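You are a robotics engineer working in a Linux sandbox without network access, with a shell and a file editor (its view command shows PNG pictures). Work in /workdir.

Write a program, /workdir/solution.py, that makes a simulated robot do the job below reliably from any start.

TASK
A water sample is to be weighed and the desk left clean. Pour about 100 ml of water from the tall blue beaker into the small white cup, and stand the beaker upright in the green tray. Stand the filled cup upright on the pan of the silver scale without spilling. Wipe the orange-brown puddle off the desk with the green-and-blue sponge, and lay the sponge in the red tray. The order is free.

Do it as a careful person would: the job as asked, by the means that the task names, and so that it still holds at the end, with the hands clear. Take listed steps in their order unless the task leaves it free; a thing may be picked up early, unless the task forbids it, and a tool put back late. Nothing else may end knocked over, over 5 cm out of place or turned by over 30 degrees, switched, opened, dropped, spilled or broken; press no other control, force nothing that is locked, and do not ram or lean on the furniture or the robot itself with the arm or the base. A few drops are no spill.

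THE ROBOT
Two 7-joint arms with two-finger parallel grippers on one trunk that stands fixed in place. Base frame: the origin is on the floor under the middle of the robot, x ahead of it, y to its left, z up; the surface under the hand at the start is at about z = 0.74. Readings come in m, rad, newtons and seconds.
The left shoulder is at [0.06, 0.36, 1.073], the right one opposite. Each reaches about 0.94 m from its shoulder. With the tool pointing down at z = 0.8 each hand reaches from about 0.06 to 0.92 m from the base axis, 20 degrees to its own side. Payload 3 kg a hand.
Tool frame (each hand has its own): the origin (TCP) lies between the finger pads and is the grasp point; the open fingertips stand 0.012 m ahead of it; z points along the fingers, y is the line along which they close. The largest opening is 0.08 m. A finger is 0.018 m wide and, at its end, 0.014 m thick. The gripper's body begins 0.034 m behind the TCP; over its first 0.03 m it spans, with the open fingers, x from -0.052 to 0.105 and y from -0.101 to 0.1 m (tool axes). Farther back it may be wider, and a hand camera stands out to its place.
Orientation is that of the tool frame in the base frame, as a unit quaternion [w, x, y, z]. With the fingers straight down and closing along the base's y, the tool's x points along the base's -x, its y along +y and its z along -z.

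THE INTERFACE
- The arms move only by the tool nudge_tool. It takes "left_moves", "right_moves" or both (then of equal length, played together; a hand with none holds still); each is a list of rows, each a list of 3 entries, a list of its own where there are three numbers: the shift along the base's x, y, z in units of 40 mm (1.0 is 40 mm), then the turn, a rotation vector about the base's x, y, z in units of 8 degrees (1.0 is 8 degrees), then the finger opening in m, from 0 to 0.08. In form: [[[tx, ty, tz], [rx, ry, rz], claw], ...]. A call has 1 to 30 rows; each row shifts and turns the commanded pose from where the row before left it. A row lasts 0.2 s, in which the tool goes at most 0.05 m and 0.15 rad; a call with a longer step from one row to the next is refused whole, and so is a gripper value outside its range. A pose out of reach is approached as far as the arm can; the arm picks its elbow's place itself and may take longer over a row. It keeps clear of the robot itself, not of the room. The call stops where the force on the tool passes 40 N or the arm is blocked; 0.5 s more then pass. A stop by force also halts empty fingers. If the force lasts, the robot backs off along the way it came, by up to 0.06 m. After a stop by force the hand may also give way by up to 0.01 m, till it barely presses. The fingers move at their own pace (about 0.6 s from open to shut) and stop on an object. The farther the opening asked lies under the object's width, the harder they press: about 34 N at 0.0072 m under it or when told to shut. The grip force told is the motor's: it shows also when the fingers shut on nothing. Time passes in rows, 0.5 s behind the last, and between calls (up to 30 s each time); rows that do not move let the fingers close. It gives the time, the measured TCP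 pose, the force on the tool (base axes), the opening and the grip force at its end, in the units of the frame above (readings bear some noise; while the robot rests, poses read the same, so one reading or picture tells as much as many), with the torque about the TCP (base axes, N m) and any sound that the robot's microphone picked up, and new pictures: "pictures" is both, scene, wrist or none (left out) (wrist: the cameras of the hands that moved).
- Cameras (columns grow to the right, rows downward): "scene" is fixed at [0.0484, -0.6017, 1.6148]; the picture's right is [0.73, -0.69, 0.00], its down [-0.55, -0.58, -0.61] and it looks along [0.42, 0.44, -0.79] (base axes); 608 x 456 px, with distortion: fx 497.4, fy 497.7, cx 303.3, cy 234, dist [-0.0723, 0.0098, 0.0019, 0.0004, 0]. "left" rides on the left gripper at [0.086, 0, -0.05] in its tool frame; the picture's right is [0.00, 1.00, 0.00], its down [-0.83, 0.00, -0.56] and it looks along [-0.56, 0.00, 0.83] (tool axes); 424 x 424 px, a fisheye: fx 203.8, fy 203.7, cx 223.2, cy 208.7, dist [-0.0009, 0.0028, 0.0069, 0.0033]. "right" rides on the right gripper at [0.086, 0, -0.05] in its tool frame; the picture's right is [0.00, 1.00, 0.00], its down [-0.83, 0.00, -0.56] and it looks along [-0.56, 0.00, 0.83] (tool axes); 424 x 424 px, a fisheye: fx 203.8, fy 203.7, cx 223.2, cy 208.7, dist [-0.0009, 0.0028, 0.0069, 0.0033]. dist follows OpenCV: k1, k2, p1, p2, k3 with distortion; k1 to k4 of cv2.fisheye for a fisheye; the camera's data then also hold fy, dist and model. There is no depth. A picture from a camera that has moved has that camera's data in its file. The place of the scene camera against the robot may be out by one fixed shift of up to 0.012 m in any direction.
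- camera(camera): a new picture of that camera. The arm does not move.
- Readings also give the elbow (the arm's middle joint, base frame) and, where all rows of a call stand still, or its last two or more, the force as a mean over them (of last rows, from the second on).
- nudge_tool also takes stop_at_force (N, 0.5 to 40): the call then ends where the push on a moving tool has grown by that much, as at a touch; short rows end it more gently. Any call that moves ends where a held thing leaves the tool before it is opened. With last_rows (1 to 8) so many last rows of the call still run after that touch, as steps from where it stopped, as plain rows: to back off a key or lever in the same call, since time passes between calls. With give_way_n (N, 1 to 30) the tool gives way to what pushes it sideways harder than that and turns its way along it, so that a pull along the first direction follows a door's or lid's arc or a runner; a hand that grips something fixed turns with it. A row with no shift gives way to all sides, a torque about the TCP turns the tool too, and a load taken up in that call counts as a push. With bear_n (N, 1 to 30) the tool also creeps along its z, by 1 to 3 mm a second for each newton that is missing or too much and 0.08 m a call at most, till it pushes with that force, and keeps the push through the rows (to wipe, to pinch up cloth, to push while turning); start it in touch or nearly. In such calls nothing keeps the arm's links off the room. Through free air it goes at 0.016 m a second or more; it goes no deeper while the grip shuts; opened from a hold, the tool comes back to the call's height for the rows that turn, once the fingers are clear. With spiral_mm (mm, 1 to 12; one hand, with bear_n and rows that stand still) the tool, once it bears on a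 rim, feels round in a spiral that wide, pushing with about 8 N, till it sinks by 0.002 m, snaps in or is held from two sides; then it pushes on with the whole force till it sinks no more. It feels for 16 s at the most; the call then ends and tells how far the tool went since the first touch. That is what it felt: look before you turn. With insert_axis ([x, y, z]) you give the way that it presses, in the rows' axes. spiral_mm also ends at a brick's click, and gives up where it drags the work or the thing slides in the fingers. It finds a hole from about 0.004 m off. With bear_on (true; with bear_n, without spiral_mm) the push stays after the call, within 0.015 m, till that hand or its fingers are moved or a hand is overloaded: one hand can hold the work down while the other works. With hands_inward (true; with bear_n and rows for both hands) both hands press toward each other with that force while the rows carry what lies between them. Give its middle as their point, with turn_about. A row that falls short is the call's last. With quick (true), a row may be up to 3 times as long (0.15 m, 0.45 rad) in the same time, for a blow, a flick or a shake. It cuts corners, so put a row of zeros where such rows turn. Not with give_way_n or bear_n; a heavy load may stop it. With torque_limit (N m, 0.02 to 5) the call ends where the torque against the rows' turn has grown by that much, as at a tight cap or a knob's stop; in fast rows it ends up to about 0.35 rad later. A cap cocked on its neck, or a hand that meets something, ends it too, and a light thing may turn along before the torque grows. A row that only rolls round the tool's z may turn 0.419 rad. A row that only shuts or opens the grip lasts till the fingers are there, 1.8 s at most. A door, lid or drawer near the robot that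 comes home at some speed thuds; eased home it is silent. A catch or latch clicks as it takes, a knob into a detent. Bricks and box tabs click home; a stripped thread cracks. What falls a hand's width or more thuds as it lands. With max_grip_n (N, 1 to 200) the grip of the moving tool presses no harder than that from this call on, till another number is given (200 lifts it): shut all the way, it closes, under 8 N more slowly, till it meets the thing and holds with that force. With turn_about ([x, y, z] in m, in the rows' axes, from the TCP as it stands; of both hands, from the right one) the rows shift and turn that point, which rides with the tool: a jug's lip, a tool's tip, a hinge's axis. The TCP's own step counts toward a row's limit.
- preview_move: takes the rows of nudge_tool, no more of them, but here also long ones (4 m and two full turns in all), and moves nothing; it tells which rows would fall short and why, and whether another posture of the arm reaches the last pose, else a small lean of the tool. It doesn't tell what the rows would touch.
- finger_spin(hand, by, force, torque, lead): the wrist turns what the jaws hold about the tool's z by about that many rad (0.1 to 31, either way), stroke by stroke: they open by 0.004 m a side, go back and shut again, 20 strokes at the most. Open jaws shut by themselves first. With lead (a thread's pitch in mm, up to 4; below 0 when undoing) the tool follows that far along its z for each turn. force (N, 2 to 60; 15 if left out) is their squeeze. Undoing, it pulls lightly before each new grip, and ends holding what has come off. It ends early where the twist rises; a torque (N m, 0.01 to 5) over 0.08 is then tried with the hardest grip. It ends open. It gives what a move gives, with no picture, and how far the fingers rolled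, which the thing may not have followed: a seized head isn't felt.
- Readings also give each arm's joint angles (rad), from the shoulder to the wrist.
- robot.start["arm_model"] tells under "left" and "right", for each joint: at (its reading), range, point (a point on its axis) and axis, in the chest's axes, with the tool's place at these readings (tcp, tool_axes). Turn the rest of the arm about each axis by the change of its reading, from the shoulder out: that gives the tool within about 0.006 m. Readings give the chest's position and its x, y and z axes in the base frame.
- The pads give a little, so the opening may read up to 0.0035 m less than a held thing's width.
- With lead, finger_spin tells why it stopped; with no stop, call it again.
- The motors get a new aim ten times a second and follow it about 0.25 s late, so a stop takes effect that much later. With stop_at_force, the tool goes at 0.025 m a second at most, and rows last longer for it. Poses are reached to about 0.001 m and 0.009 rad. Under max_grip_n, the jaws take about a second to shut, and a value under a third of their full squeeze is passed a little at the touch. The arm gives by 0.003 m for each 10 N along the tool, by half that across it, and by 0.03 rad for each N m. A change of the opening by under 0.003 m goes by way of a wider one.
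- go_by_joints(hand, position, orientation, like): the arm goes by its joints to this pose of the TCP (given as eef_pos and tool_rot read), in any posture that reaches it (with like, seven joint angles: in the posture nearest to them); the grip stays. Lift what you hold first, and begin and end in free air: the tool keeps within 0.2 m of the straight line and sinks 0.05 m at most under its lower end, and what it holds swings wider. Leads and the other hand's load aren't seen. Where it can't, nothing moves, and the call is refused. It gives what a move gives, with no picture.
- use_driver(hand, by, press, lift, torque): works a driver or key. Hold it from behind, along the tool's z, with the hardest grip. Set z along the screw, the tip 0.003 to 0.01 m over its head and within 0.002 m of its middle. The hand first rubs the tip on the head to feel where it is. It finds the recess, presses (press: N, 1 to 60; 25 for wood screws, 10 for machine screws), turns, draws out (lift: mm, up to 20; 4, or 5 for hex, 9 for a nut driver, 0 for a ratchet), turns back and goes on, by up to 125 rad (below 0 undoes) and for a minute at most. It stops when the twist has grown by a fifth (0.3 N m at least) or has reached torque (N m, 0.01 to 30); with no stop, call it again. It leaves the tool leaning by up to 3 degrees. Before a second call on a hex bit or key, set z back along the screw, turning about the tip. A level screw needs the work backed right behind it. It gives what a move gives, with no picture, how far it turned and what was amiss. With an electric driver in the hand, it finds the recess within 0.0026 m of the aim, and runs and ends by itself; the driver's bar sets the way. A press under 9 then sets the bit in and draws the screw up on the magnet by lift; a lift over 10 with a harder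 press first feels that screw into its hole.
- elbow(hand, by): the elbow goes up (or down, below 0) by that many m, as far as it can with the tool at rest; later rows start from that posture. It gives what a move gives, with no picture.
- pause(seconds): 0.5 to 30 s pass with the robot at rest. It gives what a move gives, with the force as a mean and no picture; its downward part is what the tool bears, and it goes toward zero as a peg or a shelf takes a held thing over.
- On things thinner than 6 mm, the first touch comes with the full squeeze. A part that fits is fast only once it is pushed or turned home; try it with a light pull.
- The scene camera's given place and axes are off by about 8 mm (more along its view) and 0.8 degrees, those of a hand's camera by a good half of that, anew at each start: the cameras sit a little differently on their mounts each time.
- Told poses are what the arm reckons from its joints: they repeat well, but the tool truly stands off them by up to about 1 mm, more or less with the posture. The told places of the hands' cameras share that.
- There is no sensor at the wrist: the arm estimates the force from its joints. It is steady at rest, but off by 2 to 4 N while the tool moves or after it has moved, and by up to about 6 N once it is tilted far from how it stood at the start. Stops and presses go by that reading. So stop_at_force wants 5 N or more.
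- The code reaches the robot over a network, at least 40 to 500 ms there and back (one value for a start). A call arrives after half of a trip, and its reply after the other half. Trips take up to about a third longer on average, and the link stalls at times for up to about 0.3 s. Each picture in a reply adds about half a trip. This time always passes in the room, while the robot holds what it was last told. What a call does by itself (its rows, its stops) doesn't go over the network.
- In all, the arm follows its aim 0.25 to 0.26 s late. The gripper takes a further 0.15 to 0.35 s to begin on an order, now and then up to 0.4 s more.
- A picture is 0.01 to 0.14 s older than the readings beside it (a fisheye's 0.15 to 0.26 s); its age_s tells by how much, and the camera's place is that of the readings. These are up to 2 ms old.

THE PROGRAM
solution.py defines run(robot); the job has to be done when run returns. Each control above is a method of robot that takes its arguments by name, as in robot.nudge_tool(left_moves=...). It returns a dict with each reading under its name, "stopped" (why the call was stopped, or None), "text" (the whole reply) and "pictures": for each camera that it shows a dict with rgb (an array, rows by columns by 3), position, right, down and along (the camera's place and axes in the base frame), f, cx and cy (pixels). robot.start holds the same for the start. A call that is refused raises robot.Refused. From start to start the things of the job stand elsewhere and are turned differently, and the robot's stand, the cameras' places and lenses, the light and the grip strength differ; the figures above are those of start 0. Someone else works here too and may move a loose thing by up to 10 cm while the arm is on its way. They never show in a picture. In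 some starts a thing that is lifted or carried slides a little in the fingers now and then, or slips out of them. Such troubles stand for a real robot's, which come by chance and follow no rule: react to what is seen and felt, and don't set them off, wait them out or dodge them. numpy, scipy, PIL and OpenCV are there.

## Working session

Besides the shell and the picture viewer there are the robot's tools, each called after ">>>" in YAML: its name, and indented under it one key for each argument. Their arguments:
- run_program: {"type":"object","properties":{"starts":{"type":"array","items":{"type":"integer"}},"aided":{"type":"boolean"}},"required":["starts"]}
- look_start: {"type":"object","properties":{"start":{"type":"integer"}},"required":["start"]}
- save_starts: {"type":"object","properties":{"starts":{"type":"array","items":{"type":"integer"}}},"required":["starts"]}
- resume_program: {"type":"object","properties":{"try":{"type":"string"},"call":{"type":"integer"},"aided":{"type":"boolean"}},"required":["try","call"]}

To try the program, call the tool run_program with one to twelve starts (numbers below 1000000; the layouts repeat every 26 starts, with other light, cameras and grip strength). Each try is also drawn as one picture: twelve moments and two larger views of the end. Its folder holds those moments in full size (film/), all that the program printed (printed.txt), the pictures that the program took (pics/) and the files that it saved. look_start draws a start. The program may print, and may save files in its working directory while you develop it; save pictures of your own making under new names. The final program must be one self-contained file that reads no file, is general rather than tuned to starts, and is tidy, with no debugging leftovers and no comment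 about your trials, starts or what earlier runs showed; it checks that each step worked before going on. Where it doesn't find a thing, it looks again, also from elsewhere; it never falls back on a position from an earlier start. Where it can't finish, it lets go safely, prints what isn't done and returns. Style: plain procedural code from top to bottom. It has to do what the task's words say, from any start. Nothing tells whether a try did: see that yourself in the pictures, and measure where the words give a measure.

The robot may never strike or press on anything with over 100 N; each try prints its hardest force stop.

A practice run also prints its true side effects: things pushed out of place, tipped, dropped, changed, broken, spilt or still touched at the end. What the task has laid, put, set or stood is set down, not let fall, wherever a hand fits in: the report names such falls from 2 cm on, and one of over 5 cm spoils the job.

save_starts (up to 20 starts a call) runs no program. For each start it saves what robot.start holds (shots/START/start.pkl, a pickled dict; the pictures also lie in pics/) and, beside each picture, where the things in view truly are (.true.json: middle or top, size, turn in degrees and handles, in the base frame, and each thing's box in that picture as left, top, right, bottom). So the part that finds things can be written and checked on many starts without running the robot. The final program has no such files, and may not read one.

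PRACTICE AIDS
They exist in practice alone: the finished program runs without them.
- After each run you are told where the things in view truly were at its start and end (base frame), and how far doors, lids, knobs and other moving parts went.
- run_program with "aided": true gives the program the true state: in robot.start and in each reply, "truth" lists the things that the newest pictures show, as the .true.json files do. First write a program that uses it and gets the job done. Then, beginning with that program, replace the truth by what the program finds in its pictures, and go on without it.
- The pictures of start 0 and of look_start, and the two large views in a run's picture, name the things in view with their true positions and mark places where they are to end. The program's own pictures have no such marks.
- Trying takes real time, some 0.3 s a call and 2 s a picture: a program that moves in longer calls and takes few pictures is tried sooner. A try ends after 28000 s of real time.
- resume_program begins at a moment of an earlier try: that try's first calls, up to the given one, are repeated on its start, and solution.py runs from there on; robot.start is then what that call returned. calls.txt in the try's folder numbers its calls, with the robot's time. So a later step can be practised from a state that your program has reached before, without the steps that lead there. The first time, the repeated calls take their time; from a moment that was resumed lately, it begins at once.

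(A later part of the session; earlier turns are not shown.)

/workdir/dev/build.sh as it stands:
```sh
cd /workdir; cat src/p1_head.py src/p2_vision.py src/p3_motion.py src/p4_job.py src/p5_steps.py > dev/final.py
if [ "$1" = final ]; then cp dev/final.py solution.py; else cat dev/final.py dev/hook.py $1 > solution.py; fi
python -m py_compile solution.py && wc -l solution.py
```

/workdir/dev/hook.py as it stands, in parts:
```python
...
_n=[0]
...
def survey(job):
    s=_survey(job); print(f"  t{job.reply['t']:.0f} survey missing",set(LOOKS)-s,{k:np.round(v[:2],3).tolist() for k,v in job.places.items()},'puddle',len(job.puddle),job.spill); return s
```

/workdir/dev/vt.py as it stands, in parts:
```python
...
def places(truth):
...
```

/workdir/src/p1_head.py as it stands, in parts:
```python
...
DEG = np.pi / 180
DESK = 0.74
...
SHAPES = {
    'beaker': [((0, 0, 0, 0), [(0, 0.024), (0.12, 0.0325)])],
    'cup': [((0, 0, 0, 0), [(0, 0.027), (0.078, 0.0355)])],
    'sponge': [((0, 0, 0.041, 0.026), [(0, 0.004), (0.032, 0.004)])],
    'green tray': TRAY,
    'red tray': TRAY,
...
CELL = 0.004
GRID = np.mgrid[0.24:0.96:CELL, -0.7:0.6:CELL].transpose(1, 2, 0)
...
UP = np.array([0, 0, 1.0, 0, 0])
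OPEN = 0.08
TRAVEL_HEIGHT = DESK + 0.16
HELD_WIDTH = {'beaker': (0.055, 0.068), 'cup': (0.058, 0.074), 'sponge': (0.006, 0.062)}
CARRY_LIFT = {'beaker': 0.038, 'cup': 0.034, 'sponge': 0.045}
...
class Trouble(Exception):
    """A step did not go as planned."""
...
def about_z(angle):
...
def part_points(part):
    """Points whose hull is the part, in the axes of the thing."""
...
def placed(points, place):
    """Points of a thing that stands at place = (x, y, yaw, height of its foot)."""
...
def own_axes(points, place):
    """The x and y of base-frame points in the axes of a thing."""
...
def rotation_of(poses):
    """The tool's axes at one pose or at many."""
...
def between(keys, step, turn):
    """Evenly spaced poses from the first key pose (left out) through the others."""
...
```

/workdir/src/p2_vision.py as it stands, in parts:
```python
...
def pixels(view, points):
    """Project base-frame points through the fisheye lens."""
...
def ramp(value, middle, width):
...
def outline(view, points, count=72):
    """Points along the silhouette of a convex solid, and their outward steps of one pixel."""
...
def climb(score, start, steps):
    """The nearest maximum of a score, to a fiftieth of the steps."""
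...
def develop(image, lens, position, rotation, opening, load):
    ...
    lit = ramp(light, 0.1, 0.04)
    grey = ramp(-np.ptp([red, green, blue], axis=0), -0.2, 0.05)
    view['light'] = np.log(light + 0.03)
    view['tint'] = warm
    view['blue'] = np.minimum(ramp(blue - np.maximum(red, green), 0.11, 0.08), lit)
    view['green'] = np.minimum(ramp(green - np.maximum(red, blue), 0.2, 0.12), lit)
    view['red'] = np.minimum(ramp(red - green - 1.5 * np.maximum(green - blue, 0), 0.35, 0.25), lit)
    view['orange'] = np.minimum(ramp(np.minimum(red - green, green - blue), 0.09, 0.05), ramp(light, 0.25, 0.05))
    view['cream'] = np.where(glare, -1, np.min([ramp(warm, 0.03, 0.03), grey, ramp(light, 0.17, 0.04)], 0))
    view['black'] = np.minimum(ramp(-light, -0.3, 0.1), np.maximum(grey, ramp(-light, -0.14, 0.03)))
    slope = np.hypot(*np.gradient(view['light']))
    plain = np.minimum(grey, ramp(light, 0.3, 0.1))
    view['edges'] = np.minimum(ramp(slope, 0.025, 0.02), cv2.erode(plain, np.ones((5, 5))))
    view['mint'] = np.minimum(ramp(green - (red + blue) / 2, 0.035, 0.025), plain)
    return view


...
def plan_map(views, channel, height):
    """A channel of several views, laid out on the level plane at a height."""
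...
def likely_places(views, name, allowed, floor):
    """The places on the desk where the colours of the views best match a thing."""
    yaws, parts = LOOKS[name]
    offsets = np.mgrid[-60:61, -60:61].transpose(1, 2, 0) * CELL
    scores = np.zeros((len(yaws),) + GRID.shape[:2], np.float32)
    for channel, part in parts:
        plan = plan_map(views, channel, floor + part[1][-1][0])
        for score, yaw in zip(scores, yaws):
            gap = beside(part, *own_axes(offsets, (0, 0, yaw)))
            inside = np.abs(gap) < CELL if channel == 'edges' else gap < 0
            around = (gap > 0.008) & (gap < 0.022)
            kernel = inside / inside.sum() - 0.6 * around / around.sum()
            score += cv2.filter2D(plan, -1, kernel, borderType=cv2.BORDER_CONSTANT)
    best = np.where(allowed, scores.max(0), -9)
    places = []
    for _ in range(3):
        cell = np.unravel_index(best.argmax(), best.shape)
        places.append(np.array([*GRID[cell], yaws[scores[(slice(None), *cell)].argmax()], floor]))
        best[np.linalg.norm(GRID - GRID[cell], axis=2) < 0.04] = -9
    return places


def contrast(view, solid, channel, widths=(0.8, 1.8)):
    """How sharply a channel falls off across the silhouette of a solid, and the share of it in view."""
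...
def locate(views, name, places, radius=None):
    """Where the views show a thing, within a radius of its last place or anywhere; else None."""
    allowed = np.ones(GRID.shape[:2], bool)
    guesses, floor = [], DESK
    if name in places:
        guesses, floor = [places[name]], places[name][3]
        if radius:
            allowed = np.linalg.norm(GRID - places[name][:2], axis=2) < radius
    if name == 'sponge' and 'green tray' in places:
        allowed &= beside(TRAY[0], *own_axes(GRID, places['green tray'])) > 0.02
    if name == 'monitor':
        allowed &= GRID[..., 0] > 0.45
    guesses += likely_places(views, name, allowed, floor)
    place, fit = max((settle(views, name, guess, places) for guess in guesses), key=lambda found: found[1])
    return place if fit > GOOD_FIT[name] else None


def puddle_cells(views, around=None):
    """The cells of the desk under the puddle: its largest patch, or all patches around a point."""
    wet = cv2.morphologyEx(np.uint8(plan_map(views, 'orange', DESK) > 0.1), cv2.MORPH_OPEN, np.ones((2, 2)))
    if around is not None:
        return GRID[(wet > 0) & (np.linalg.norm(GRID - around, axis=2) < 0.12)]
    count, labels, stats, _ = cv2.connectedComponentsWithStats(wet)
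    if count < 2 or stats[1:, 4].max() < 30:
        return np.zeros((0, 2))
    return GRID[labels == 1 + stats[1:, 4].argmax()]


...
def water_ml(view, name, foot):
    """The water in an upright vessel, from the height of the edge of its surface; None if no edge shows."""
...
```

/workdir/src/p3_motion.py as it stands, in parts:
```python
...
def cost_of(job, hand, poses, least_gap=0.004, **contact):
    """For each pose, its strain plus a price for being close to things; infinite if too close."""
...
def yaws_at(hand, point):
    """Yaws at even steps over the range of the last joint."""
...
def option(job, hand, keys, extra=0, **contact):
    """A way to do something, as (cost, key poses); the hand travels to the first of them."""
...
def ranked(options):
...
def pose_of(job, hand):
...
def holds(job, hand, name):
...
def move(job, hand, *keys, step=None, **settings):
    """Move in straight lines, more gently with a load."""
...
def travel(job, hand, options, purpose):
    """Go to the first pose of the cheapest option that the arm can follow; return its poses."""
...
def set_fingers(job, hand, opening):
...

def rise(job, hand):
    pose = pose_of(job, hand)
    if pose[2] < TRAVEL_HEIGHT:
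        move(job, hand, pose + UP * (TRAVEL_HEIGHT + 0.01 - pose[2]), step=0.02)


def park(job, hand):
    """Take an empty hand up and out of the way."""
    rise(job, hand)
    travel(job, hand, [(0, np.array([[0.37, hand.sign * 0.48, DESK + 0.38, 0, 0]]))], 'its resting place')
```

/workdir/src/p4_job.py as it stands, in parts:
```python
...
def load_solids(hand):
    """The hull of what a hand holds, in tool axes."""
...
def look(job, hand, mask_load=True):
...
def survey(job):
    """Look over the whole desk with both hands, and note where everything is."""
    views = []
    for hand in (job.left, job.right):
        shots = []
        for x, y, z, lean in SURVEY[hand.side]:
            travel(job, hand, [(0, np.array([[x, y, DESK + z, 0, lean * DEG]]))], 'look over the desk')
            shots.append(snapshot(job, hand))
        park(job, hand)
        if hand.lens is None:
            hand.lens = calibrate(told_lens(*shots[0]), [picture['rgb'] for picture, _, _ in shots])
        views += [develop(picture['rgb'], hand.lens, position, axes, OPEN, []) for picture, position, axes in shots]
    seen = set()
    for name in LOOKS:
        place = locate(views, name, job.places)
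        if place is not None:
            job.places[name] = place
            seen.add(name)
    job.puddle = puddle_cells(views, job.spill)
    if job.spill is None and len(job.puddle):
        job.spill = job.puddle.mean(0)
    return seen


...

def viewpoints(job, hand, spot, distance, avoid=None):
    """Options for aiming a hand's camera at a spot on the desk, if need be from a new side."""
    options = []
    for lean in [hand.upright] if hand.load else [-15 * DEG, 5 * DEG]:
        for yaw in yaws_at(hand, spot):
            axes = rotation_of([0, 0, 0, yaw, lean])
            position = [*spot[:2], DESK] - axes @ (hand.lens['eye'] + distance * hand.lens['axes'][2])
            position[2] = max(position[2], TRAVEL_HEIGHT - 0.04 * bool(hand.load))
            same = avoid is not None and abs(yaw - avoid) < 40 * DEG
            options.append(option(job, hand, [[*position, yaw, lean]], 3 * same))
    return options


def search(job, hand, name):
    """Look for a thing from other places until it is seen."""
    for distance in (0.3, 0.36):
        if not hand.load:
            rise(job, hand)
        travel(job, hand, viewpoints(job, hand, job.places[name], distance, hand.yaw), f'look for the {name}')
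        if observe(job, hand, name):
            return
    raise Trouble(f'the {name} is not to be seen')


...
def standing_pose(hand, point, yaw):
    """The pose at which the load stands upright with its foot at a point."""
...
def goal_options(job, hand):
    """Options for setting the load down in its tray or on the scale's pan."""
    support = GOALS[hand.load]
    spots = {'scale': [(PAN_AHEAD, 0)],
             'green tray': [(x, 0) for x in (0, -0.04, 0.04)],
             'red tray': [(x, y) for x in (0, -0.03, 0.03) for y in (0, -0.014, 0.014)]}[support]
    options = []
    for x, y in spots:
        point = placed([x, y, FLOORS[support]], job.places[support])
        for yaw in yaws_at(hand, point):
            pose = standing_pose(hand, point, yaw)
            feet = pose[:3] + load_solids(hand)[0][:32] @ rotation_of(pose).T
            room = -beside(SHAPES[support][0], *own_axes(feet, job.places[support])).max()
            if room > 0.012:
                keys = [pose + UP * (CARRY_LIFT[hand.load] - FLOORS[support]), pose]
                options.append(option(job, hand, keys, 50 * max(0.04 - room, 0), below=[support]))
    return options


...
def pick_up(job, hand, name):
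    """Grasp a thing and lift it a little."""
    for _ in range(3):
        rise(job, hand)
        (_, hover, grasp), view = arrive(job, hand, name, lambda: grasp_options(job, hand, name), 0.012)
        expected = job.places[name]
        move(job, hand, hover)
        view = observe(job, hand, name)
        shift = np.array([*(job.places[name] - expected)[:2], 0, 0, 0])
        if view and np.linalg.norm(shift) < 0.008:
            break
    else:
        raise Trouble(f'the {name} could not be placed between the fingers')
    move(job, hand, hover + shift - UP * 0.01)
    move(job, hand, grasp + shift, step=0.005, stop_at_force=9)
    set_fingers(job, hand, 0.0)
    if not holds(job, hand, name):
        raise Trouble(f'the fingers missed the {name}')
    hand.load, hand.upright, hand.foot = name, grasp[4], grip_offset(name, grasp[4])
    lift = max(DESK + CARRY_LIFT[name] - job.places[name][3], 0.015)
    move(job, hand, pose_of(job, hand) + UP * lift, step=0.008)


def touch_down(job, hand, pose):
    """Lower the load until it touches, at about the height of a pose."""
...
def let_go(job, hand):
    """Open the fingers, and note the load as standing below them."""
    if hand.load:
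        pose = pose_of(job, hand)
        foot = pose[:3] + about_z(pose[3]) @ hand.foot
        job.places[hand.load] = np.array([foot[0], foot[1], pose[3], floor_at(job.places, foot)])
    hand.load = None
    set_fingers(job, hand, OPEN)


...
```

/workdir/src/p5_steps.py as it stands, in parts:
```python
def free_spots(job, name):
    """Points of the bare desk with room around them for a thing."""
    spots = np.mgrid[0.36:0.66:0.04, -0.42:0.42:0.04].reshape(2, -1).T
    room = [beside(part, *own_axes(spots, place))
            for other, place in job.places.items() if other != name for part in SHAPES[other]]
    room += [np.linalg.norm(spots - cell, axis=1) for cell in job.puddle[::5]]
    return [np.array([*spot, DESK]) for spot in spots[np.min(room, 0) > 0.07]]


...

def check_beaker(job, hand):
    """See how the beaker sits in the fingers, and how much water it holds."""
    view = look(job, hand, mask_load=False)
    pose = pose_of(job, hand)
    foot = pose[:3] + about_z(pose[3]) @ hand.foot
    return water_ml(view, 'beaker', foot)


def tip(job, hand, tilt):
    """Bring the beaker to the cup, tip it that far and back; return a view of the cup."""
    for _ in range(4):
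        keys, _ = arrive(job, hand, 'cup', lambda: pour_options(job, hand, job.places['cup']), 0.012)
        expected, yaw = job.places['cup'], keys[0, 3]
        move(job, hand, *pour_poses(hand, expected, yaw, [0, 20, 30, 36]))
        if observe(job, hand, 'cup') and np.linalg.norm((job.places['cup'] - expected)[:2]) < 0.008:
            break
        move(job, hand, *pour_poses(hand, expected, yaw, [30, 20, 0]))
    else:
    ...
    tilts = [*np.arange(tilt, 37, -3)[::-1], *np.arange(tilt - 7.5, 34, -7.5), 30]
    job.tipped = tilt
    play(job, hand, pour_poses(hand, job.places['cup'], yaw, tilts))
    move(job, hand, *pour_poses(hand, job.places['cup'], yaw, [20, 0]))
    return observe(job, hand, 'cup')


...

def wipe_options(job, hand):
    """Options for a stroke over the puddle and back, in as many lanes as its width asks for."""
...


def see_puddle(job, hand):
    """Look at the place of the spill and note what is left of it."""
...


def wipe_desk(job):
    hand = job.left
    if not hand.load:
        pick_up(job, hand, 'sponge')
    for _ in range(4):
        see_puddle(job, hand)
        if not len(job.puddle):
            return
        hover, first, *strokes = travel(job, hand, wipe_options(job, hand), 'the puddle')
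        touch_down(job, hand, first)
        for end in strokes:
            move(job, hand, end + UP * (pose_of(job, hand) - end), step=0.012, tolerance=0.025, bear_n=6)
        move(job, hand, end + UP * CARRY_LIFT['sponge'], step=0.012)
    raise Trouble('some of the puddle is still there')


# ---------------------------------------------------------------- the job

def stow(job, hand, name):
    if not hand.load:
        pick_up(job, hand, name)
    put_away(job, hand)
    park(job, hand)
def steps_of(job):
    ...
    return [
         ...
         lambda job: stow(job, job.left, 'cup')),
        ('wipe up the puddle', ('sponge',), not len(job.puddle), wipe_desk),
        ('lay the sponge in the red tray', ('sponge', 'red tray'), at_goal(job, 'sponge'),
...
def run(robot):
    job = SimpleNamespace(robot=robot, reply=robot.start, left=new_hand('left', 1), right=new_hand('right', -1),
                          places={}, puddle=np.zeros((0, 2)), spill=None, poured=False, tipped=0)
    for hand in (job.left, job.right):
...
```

View /workdir/dev/v.png

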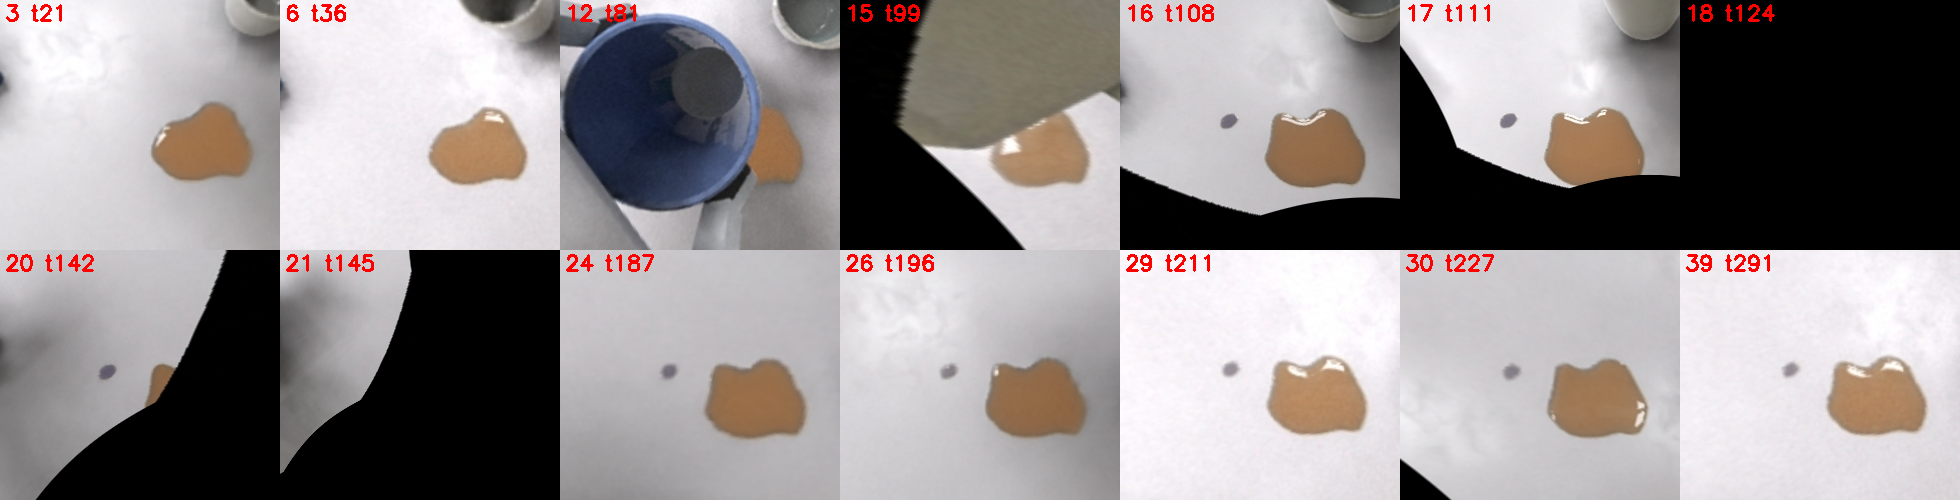

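```bash
cd /workdir/src; cat > ../dev/ed.py <<'E'
def sub(f,*pairs):
    f='/workdir/src/'+f; s=open(f).read()
    for a,b in zip(pairs[::2],pairs[1::2]):
        assert s.count(a)==1,(s.count(a),a); s=s.replace(a,b)
    open(f,'w').write(s)
def fn(f,name,new):
    """replace a whole top-level function"""
    import re
    f='/workdir/src/'+f; s=open(f).read(); a=s.index('def '+name+'('); m=re.search(r'\n\n\n(?=\S)|\n\n\n\Z|\Z',s[a:]); b=a+m.start()
    s=s[:a]+new.strip('\n')+s[b:] if new else s[:a]+s[b+3:]
    open(f,'w').write(s if s.endswith('\n') else s+'\n')
E
PYTHONPATH=../dev python - <<'E'
from ed import *
sub('p1_head.py',"OPEN = 0.08\n","OPEN = 0.08\nOPEN_AROUND = {'beaker': OPEN, 'cup': OPEN, 'sponge': 0.07}\n")
sub('p2_vision.py',"    view['cream']","    view['drops'] = np.where(glare, -1, ramp(-warm, 0.05, 0.03))\n    view['cream']")
fn('p2_vision.py','puddle_cells','''
def patches(views, channel, allowed, least):
    """The patches of the desk that show in a channel, largest first, each as its cells."""
    shown = np.uint8((plan_map(views, channel, DESK) > 0.1) & allowed)
    shown = cv2.morphologyEx(shown, cv2.MORPH_OPEN, np.ones((2, 2)))
    count, labels = cv2.connectedComponents(cv2.dilate(shown, np.ones((7, 7))))
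    found = [GRID[(labels == label) & (shown > 0)] for label in range(1, count)]
    return sorted((cells for cells in found if len(cells) >= least), key=len, reverse=True)


def cells_near(point, radius):
    return np.linalg.norm(GRID - point[:2], axis=2) < radius


def bare_desk(view, places):
    """The cells of the desk that no known thing covers in a view."""
    covered = np.zeros_like(view['free'])
    for name, place in places.items():
        for part in SHAPES[name] if name != 'monitor' else []:
            points = placed(part_points(part), place)
            if (points.mean(0) - view['eye']) @ view['axes'][2] > 0.05:
                edge, out = outline(view, points)
                cv2.fillPoly(covered, [np.int32(pixels(view, edge + 10 * out))], 1)
    return (plan_map([dict(view, covered=covered)], 'covered', DESK) < 0.5) & (GRID[..., 0] > 0.29)
''')
sub('p2_vision.py',"allowed = np.linalg.norm(GRID - places[name][:2], axis=2) < radius","allowed = cells_near(places[name], radius)",
 "best[np.linalg.norm(GRID - GRID[cell], axis=2) < 0.04] = -9","best[cells_near(GRID[cell], 0.04)] = -9")
sub('p4_job.py',"""    job.puddle = puddle_cells(views, job.spill)
    if job.spill is None and len(job.puddle):
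        job.spill = job.puddle.mean(0)
""","""    if job.spill is None:
        job.puddles = patches(views, 'orange', True, 30)[:1]
        job.spill = job.puddles[0].mean(0) if job.puddles else None
    else:
        job.puddles = patches(views, 'orange', cells_near(job.spill, 0.12), 4)
""",
"""             'red tray': [(x, y) for x in (0, -0.03, 0.03) for y in (0, -0.014, 0.014)]}[support]
""","""             'red tray': [(x, 0) for x in (0, -0.015, 0.015, -0.032, 0.032)]}[support]
    footprint = load_solids(hand)[0][:32]
    if hand.load == 'sponge':
        footprint = np.vstack([footprint, [(x, y, 0) for x in (-0.009, 0.009) for y in (-0.048, 0.048)]])
""",
"feet = pose[:3] + load_solids(hand)[0][:32] @","feet = pose[:3] + footprint @",
"    move(job, hand, hover + shift - UP * 0.01)\n","    hand.opening = OPEN_AROUND[name]\n    move(job, hand, hover + shift - UP * 0.01)\n",
"""    hand.load = None
    set_fingers(job, hand, OPEN)
""","""    opening, hand.load = OPEN_AROUND.get(hand.load, OPEN), None
    set_fingers(job, hand, opening)
""",
"for distance in (0.3, 0.36):\n        if not hand.load:\n            rise(job, hand)\n","rise(job, hand)\n    for distance in (0.17, 0.3) if hand.load else (0.28, 0.36):\n")
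fn('p4_job.py','viewpoints','''
def viewpoints(job, hand, spot, distance, avoid=None):
    """Options for aiming a hand's camera, past its load, at a spot on the desk, if need be from a new side."""
    aim = hand.lens['axes'][2] - 0.45 * bool(hand.load) * hand.lens['axes'][1]
    lowest = DESK + CARRY_LIFT[hand.load] - hand.foot[2] if hand.load else TRAVEL_HEIGHT
    options = []
    for lean in [hand.upright] if hand.load else [-15 * DEG, 5 * DEG]:
        for yaw in yaws_at(hand, spot):
            to_spot = rotation_of([0, 0, 0, yaw, lean]) @ (hand.lens['eye'] + distance * aim / np.linalg.norm(aim))
            x, y, z = [*spot[:2], DESK] - to_spot
            same = avoid is not None and abs(yaw - avoid) < 40 * DEG
            options.append(option(job, hand, [[x, y, max(z, lowest), yaw, lean]], 3 * same))
    return options
''')
fn('p3_motion.py','rise','''
def rise(job, hand):
    """Draw an empty hand straight up over all loose things, and let it open wide."""
    pose = pose_of(job, hand)
    if not hand.load and pose[2] < TRAVEL_HEIGHT - 0.002:
        move(job, hand, pose + UP * (TRAVEL_HEIGHT + 0.01 - pose[2]), step=0.02)
    if not hand.load:
        hand.opening = OPEN
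''')
sub('p5_steps.py',"for cell in job.puddle[::5]]","for cells in job.puddles for cell in cells[::5]]",
"('wipe up the puddle', ('sponge',), not len(job.puddle), wipe_desk)","('wipe up the puddle', ('sponge',), job.spill is not None and not job.puddles, wipe_desk)",
"puddle=np.zeros((0, 2)), spill=None,","puddles=[], spill=None, drip=None,",
"    job.tipped = tilt\n","    job.tipped, job.drip = tilt, expected[:2] + about_z(yaw)[:2, 0] * 0.08\n")
fn('p5_steps.py','check_beaker','''
def check_beaker(job, hand):
    """See how the upright beaker sits in the fingers, and tell how much water it holds."""
    view = look(job, hand, mask_load=False)
    pose = pose_of(job, hand)
    shape = part_points(SHAPES['beaker'][0]) + pose[:3]
    for widths, step in (((3, 8), 0.003), ((1, 2), 0.001)):
        hand.foot = climb(lambda foot: contrast(view, shape + about_z(pose[3]) @ foot, 'blue', widths)[0],
                          hand.foot, step)
    return water_ml(view, 'beaker', pose[:3] + about_z(pose[3]) @ hand.foot)
''')
fn('p5_steps.py','wipe_options','''
def wipe_options(job, hand, cells):
    """Options for strokes over a wet patch and back, in as many lanes as its width asks for."""
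    options = []
    for yaw in yaws_at(hand, cells.mean(0)):
        across, along = own_axes(cells, (0, 0, yaw))
        lanes = int(np.ceil((np.ptp(across) + CELL) / 0.075))
        middles = across.min() + np.ptp(across) * (np.arange(lanes) + 0.5) / lanes
        for overshoot in (0.04, 0.015, -0.01):
            first = min(along.min() - overshoot, along.mean() - 0.015)
            last = max(along.max() + overshoot, along.mean() + 0.015)
            strokes = [standing_pose(hand, about_z(yaw) @ [middle, end, DESK], yaw)
                       for middle in middles for end in (first, last, first)]
            over_edge = max(0.31 - min(pose[0] for pose in strokes), 0)
            on_the_way = cost_of(job, hand, between(strokes, 0.03, 1)).max()
            options.append(option(job, hand, [strokes[0] + UP * CARRY_LIFT['sponge'], *strokes],
                                  on_the_way + 100 * (0.04 - overshoot + over_edge)))
    return options


def wipe(job, hand, cells):
    _, first, *strokes = travel(job, hand, wipe_options(job, hand, cells), 'the wet place')
    touch_down(job, hand, first)
    for end in strokes:
        move(job, hand, end + UP * (pose_of(job, hand) - end), step=0.012, tolerance=0.025, bear_n=6)
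    move(job, hand, strokes[-1] + UP * CARRY_LIFT['sponge'], step=0.012)
''')
fn('p5_steps.py','see_puddle','''
def wet_patches(job, hand, spot, channel, distance):
    """Look at the desk around a spot for what is left of the puddle, or for drops of water."""
    rise(job, hand)
    travel(job, hand, viewpoints(job, hand, spot, distance), 'look at the desk')
    view = look(job, hand)
    return patches([view], channel, cells_near(spot, 0.12) & bare_desk(view, job.places), 4)
''')
fn('p5_steps.py','wipe_desk','''
def wipe_desk(job):
    """Wipe up the puddle, and any drops from pouring with it."""
    hand = job.left
    if job.spill is None:
        raise Trouble('the puddle has not been found')
    drops = [] if job.drip is None else wet_patches(job, hand, job.drip, 'drops', 0.25)[:3]
    job.puddles = wet_patches(job, hand, job.spill, 'orange', 0.25) or job.puddles
    pick_up(job, hand, 'sponge')
    for _ in range(4):
        for cells in job.puddles:
            wipe(job, hand, cells)
        job.puddles = wet_patches(job, hand, job.spill, 'orange', 0.12)
        if not job.puddles:
            break
    else:
        raise Trouble('some of the puddle is still there')
    for cells in drops:
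        if ranked(wipe_options(job, hand, cells)):
            wipe(job, hand, cells)
    job.drip = None
''')
s=open('../dev/hook.py').read()
s=s.replace("print(","log(").replace("_n=[0]\n","_n=[0]\ndef log(*a):\n    with open('log.txt','a') as f: _print(*a,file=f)\n_print=print\ndef print(*a): log('!!',*a); _print(*a)\n")
s=s.replace("len(job.puddle),job.spill)","[len(c) for c in job.puddles],job.spill)")
s+='''_wet=wet_patches
def wet_patches(job,hand,spot,ch,dist):
    p=_wet(job,hand,spot,ch,dist); log(f"  t{job.reply['t']:.0f} v{_n[0]} wet {ch}",[(len(c),np.round(c.mean(0),3).tolist()) for c in p]); return p
_cb=check_beaker
def check_beaker(job,hand):
    ml=_cb(job,hand); q=pose_of(job,hand); t=[t for t in job.reply.get('truth') or [] if t['name']=='blue beaker']
    log(f"  t{job.reply['t']:.0f} v{_n[0]} inhand",np.round(hand.foot*1000,1),'true',t and (np.round(((t[0]['centre']-q[:3])@about_z(q[3])-[0,0,.06])*1000,1),t[0]['tilt']),'ml',ml,'w',job.reply[hand.side+'_gripper_width'],'gf',job.reply[hand.side+'_gripper_force']); return ml
'''
open('../dev/hook.py','w').write(s)
E
sh ../dev/build.sh
```

```text
1120 solution.py
```

>>> run_program:
  starts: [38,43,50]
  aided: true

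```text
start 38: the program ran to its end; ended at 326 s after 234 calls; force stops 0; side effects: none; picture: runs/018_start38/film.png
truly, at the start (base frame, m): blue beaker middle [0.663, -0.148, 0.8], turned -168.0 degrees; small white cup middle [0.55, 0.177, 0.779], turned 166.0 degrees; green pass tray middle [0.387, -0.455, 0.752], turned 125.0 degrees; kitchen scale pan top [0.759, 0.22, 0.758], turned -90.0 degrees; sponge middle [0.398, 0.237, 0.756]; red rework tray middle [0.841, -0.01, 0.752], turned 90.0 degrees; kitchen scale tare button middle [0.655, 0.165, 0.759], slid to -0.0 (shut 0.0, open 0.002); kitchen scale middle [0.741, 0.22, 0.749], turned -90.0 degrees; small monitor middle [0.85, -0.354, 0.932], turned 90.0 degrees
truly, at the end (base frame, m): blue beaker middle [0.386, -0.457, 0.804], turned -154.0 degrees; small white cup middle [0.759, 0.219, 0.797], turned 115.0 degrees; green pass tray middle [0.387, -0.455, 0.752], turned 125.0 degrees; kitchen scale pan top [0.759, 0.22, 0.758], turned -90.0 degrees; sponge middle [0.441, -0.02, 0.756]; red rework tray middle [0.841, -0.01, 0.752], turned 90.0 degrees
truly, parts that move: kitchen scale tare button slides from 0 (shut) to 2 (open) mm: -0 at the start, -0 to -0 on the way, -0 at the end
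ml 153.9183402435334 59.02855661427124 106.76557922531391
Trying to lay the sponge in the red tray: the left hand has no clear way to the red tray
Trying to lay the sponge in the red tray: the left hand has no clear way to the red tray
Trying to lay the sponge in the red tray: the left hand has no clear way to the red tray
Not done: lay the sponge in the red tray

start 43: the program ran to its end; ended at 269 s after 142 calls; force stops 0; side effects: none; picture: runs/018_start43/film.png
truly, at the start (base frame, m): blue beaker middle [0.523, 0.006, 0.8], turned 177.0 degrees; small white cup middle [0.497, 0.178, 0.779], turned 62.0 degrees; green pass tray middle [0.64, -0.301, 0.752], turned 81.0 degrees; kitchen scale pan top [0.738, 0.27, 0.758], turned -90.0 degrees; sponge middle [0.333, 0.386, 0.756]; red rework tray middle [0.82, 0.04, 0.752], turned 90.0 degrees; small monitor middle [0.83, -0.304, 0.932], turned 90.0 degrees; guide rail middle [0.948, -0.099, 0.751], turned 98.0 degrees; kitchen scale tare button middle [0.634, 0.215, 0.759], slid to -0.0 (shut 0.0, open 0.002)
truly, at the end (base frame, m): blue beaker middle [0.639, -0.3, 0.804], turned -36.0 degrees; small white cup middle [0.736, 0.272, 0.797], turned 62.0 degrees; green pass tray middle [0.64, -0.301, 0.752], turned 81.0 degrees; kitchen scale pan top [0.738, 0.27, 0.758], turned -90.0 degrees; sponge middle [0.813, 0.025, 0.76]; red rework tray middle [0.814, 0.006, 0.752], turned 91.0 degrees
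truly, parts that move: kitchen scale tare button slides from 0 (shut) to 2 (open) mm: -0 at the start, -0 to -0 on the way, -0 at the end
ml 161.08601741488897 63.81251833041107 100.94433111872274
Trying to lay the sponge in the red tray: the sponge slipped out of the left hand
Done.

start 50: the program ran to its end; ended at 264 s after 159 calls; force stops 0; side effects: none; picture: runs/018_start50/film.png
truly, at the start (base frame, m): blue beaker middle [0.695, -0.214, 0.8], turned 58.0 degrees; small white cup middle [0.703, -0.043, 0.779], turned 113.0 degrees; green pass tray middle [0.48, -0.463, 0.752], turned -66.0 degrees; kitchen scale pan top [0.752, 0.22, 0.758], turned -90.0 degrees; sponge middle [0.329, 0.321, 0.756]; red rework tray middle [0.834, -0.01, 0.752], turned 90.0 degrees; kitchen scale tare button middle [0.648, 0.165, 0.759], slid to -0.0 (shut 0.0, open 0.002); kitchen scale middle [0.734, 0.22, 0.749], turned -90.0 degrees
truly, at the end (base frame, m): blue beaker middle [0.479, -0.462, 0.804], turned 45.0 degrees; small white cup middle [0.751, 0.22, 0.797], turned 119.0 degrees; green pass tray middle [0.48, -0.463, 0.752], turned -66.0 degrees; kitchen scale pan top [0.752, 0.22, 0.758], turned -90.0 degrees; sponge middle [0.835, 0.024, 0.76]; red rework tray middle [0.834, -0.01, 0.752], turned 90.0 degrees
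truly, parts that move: kitchen scale tare button slides from 0 (shut) to 2 (open) mm: -0 at the start, -0 to -0 on the way, -0 at the end
ml 155.10594458920207 59.02855661427124 103.8473212544624
Done.
```

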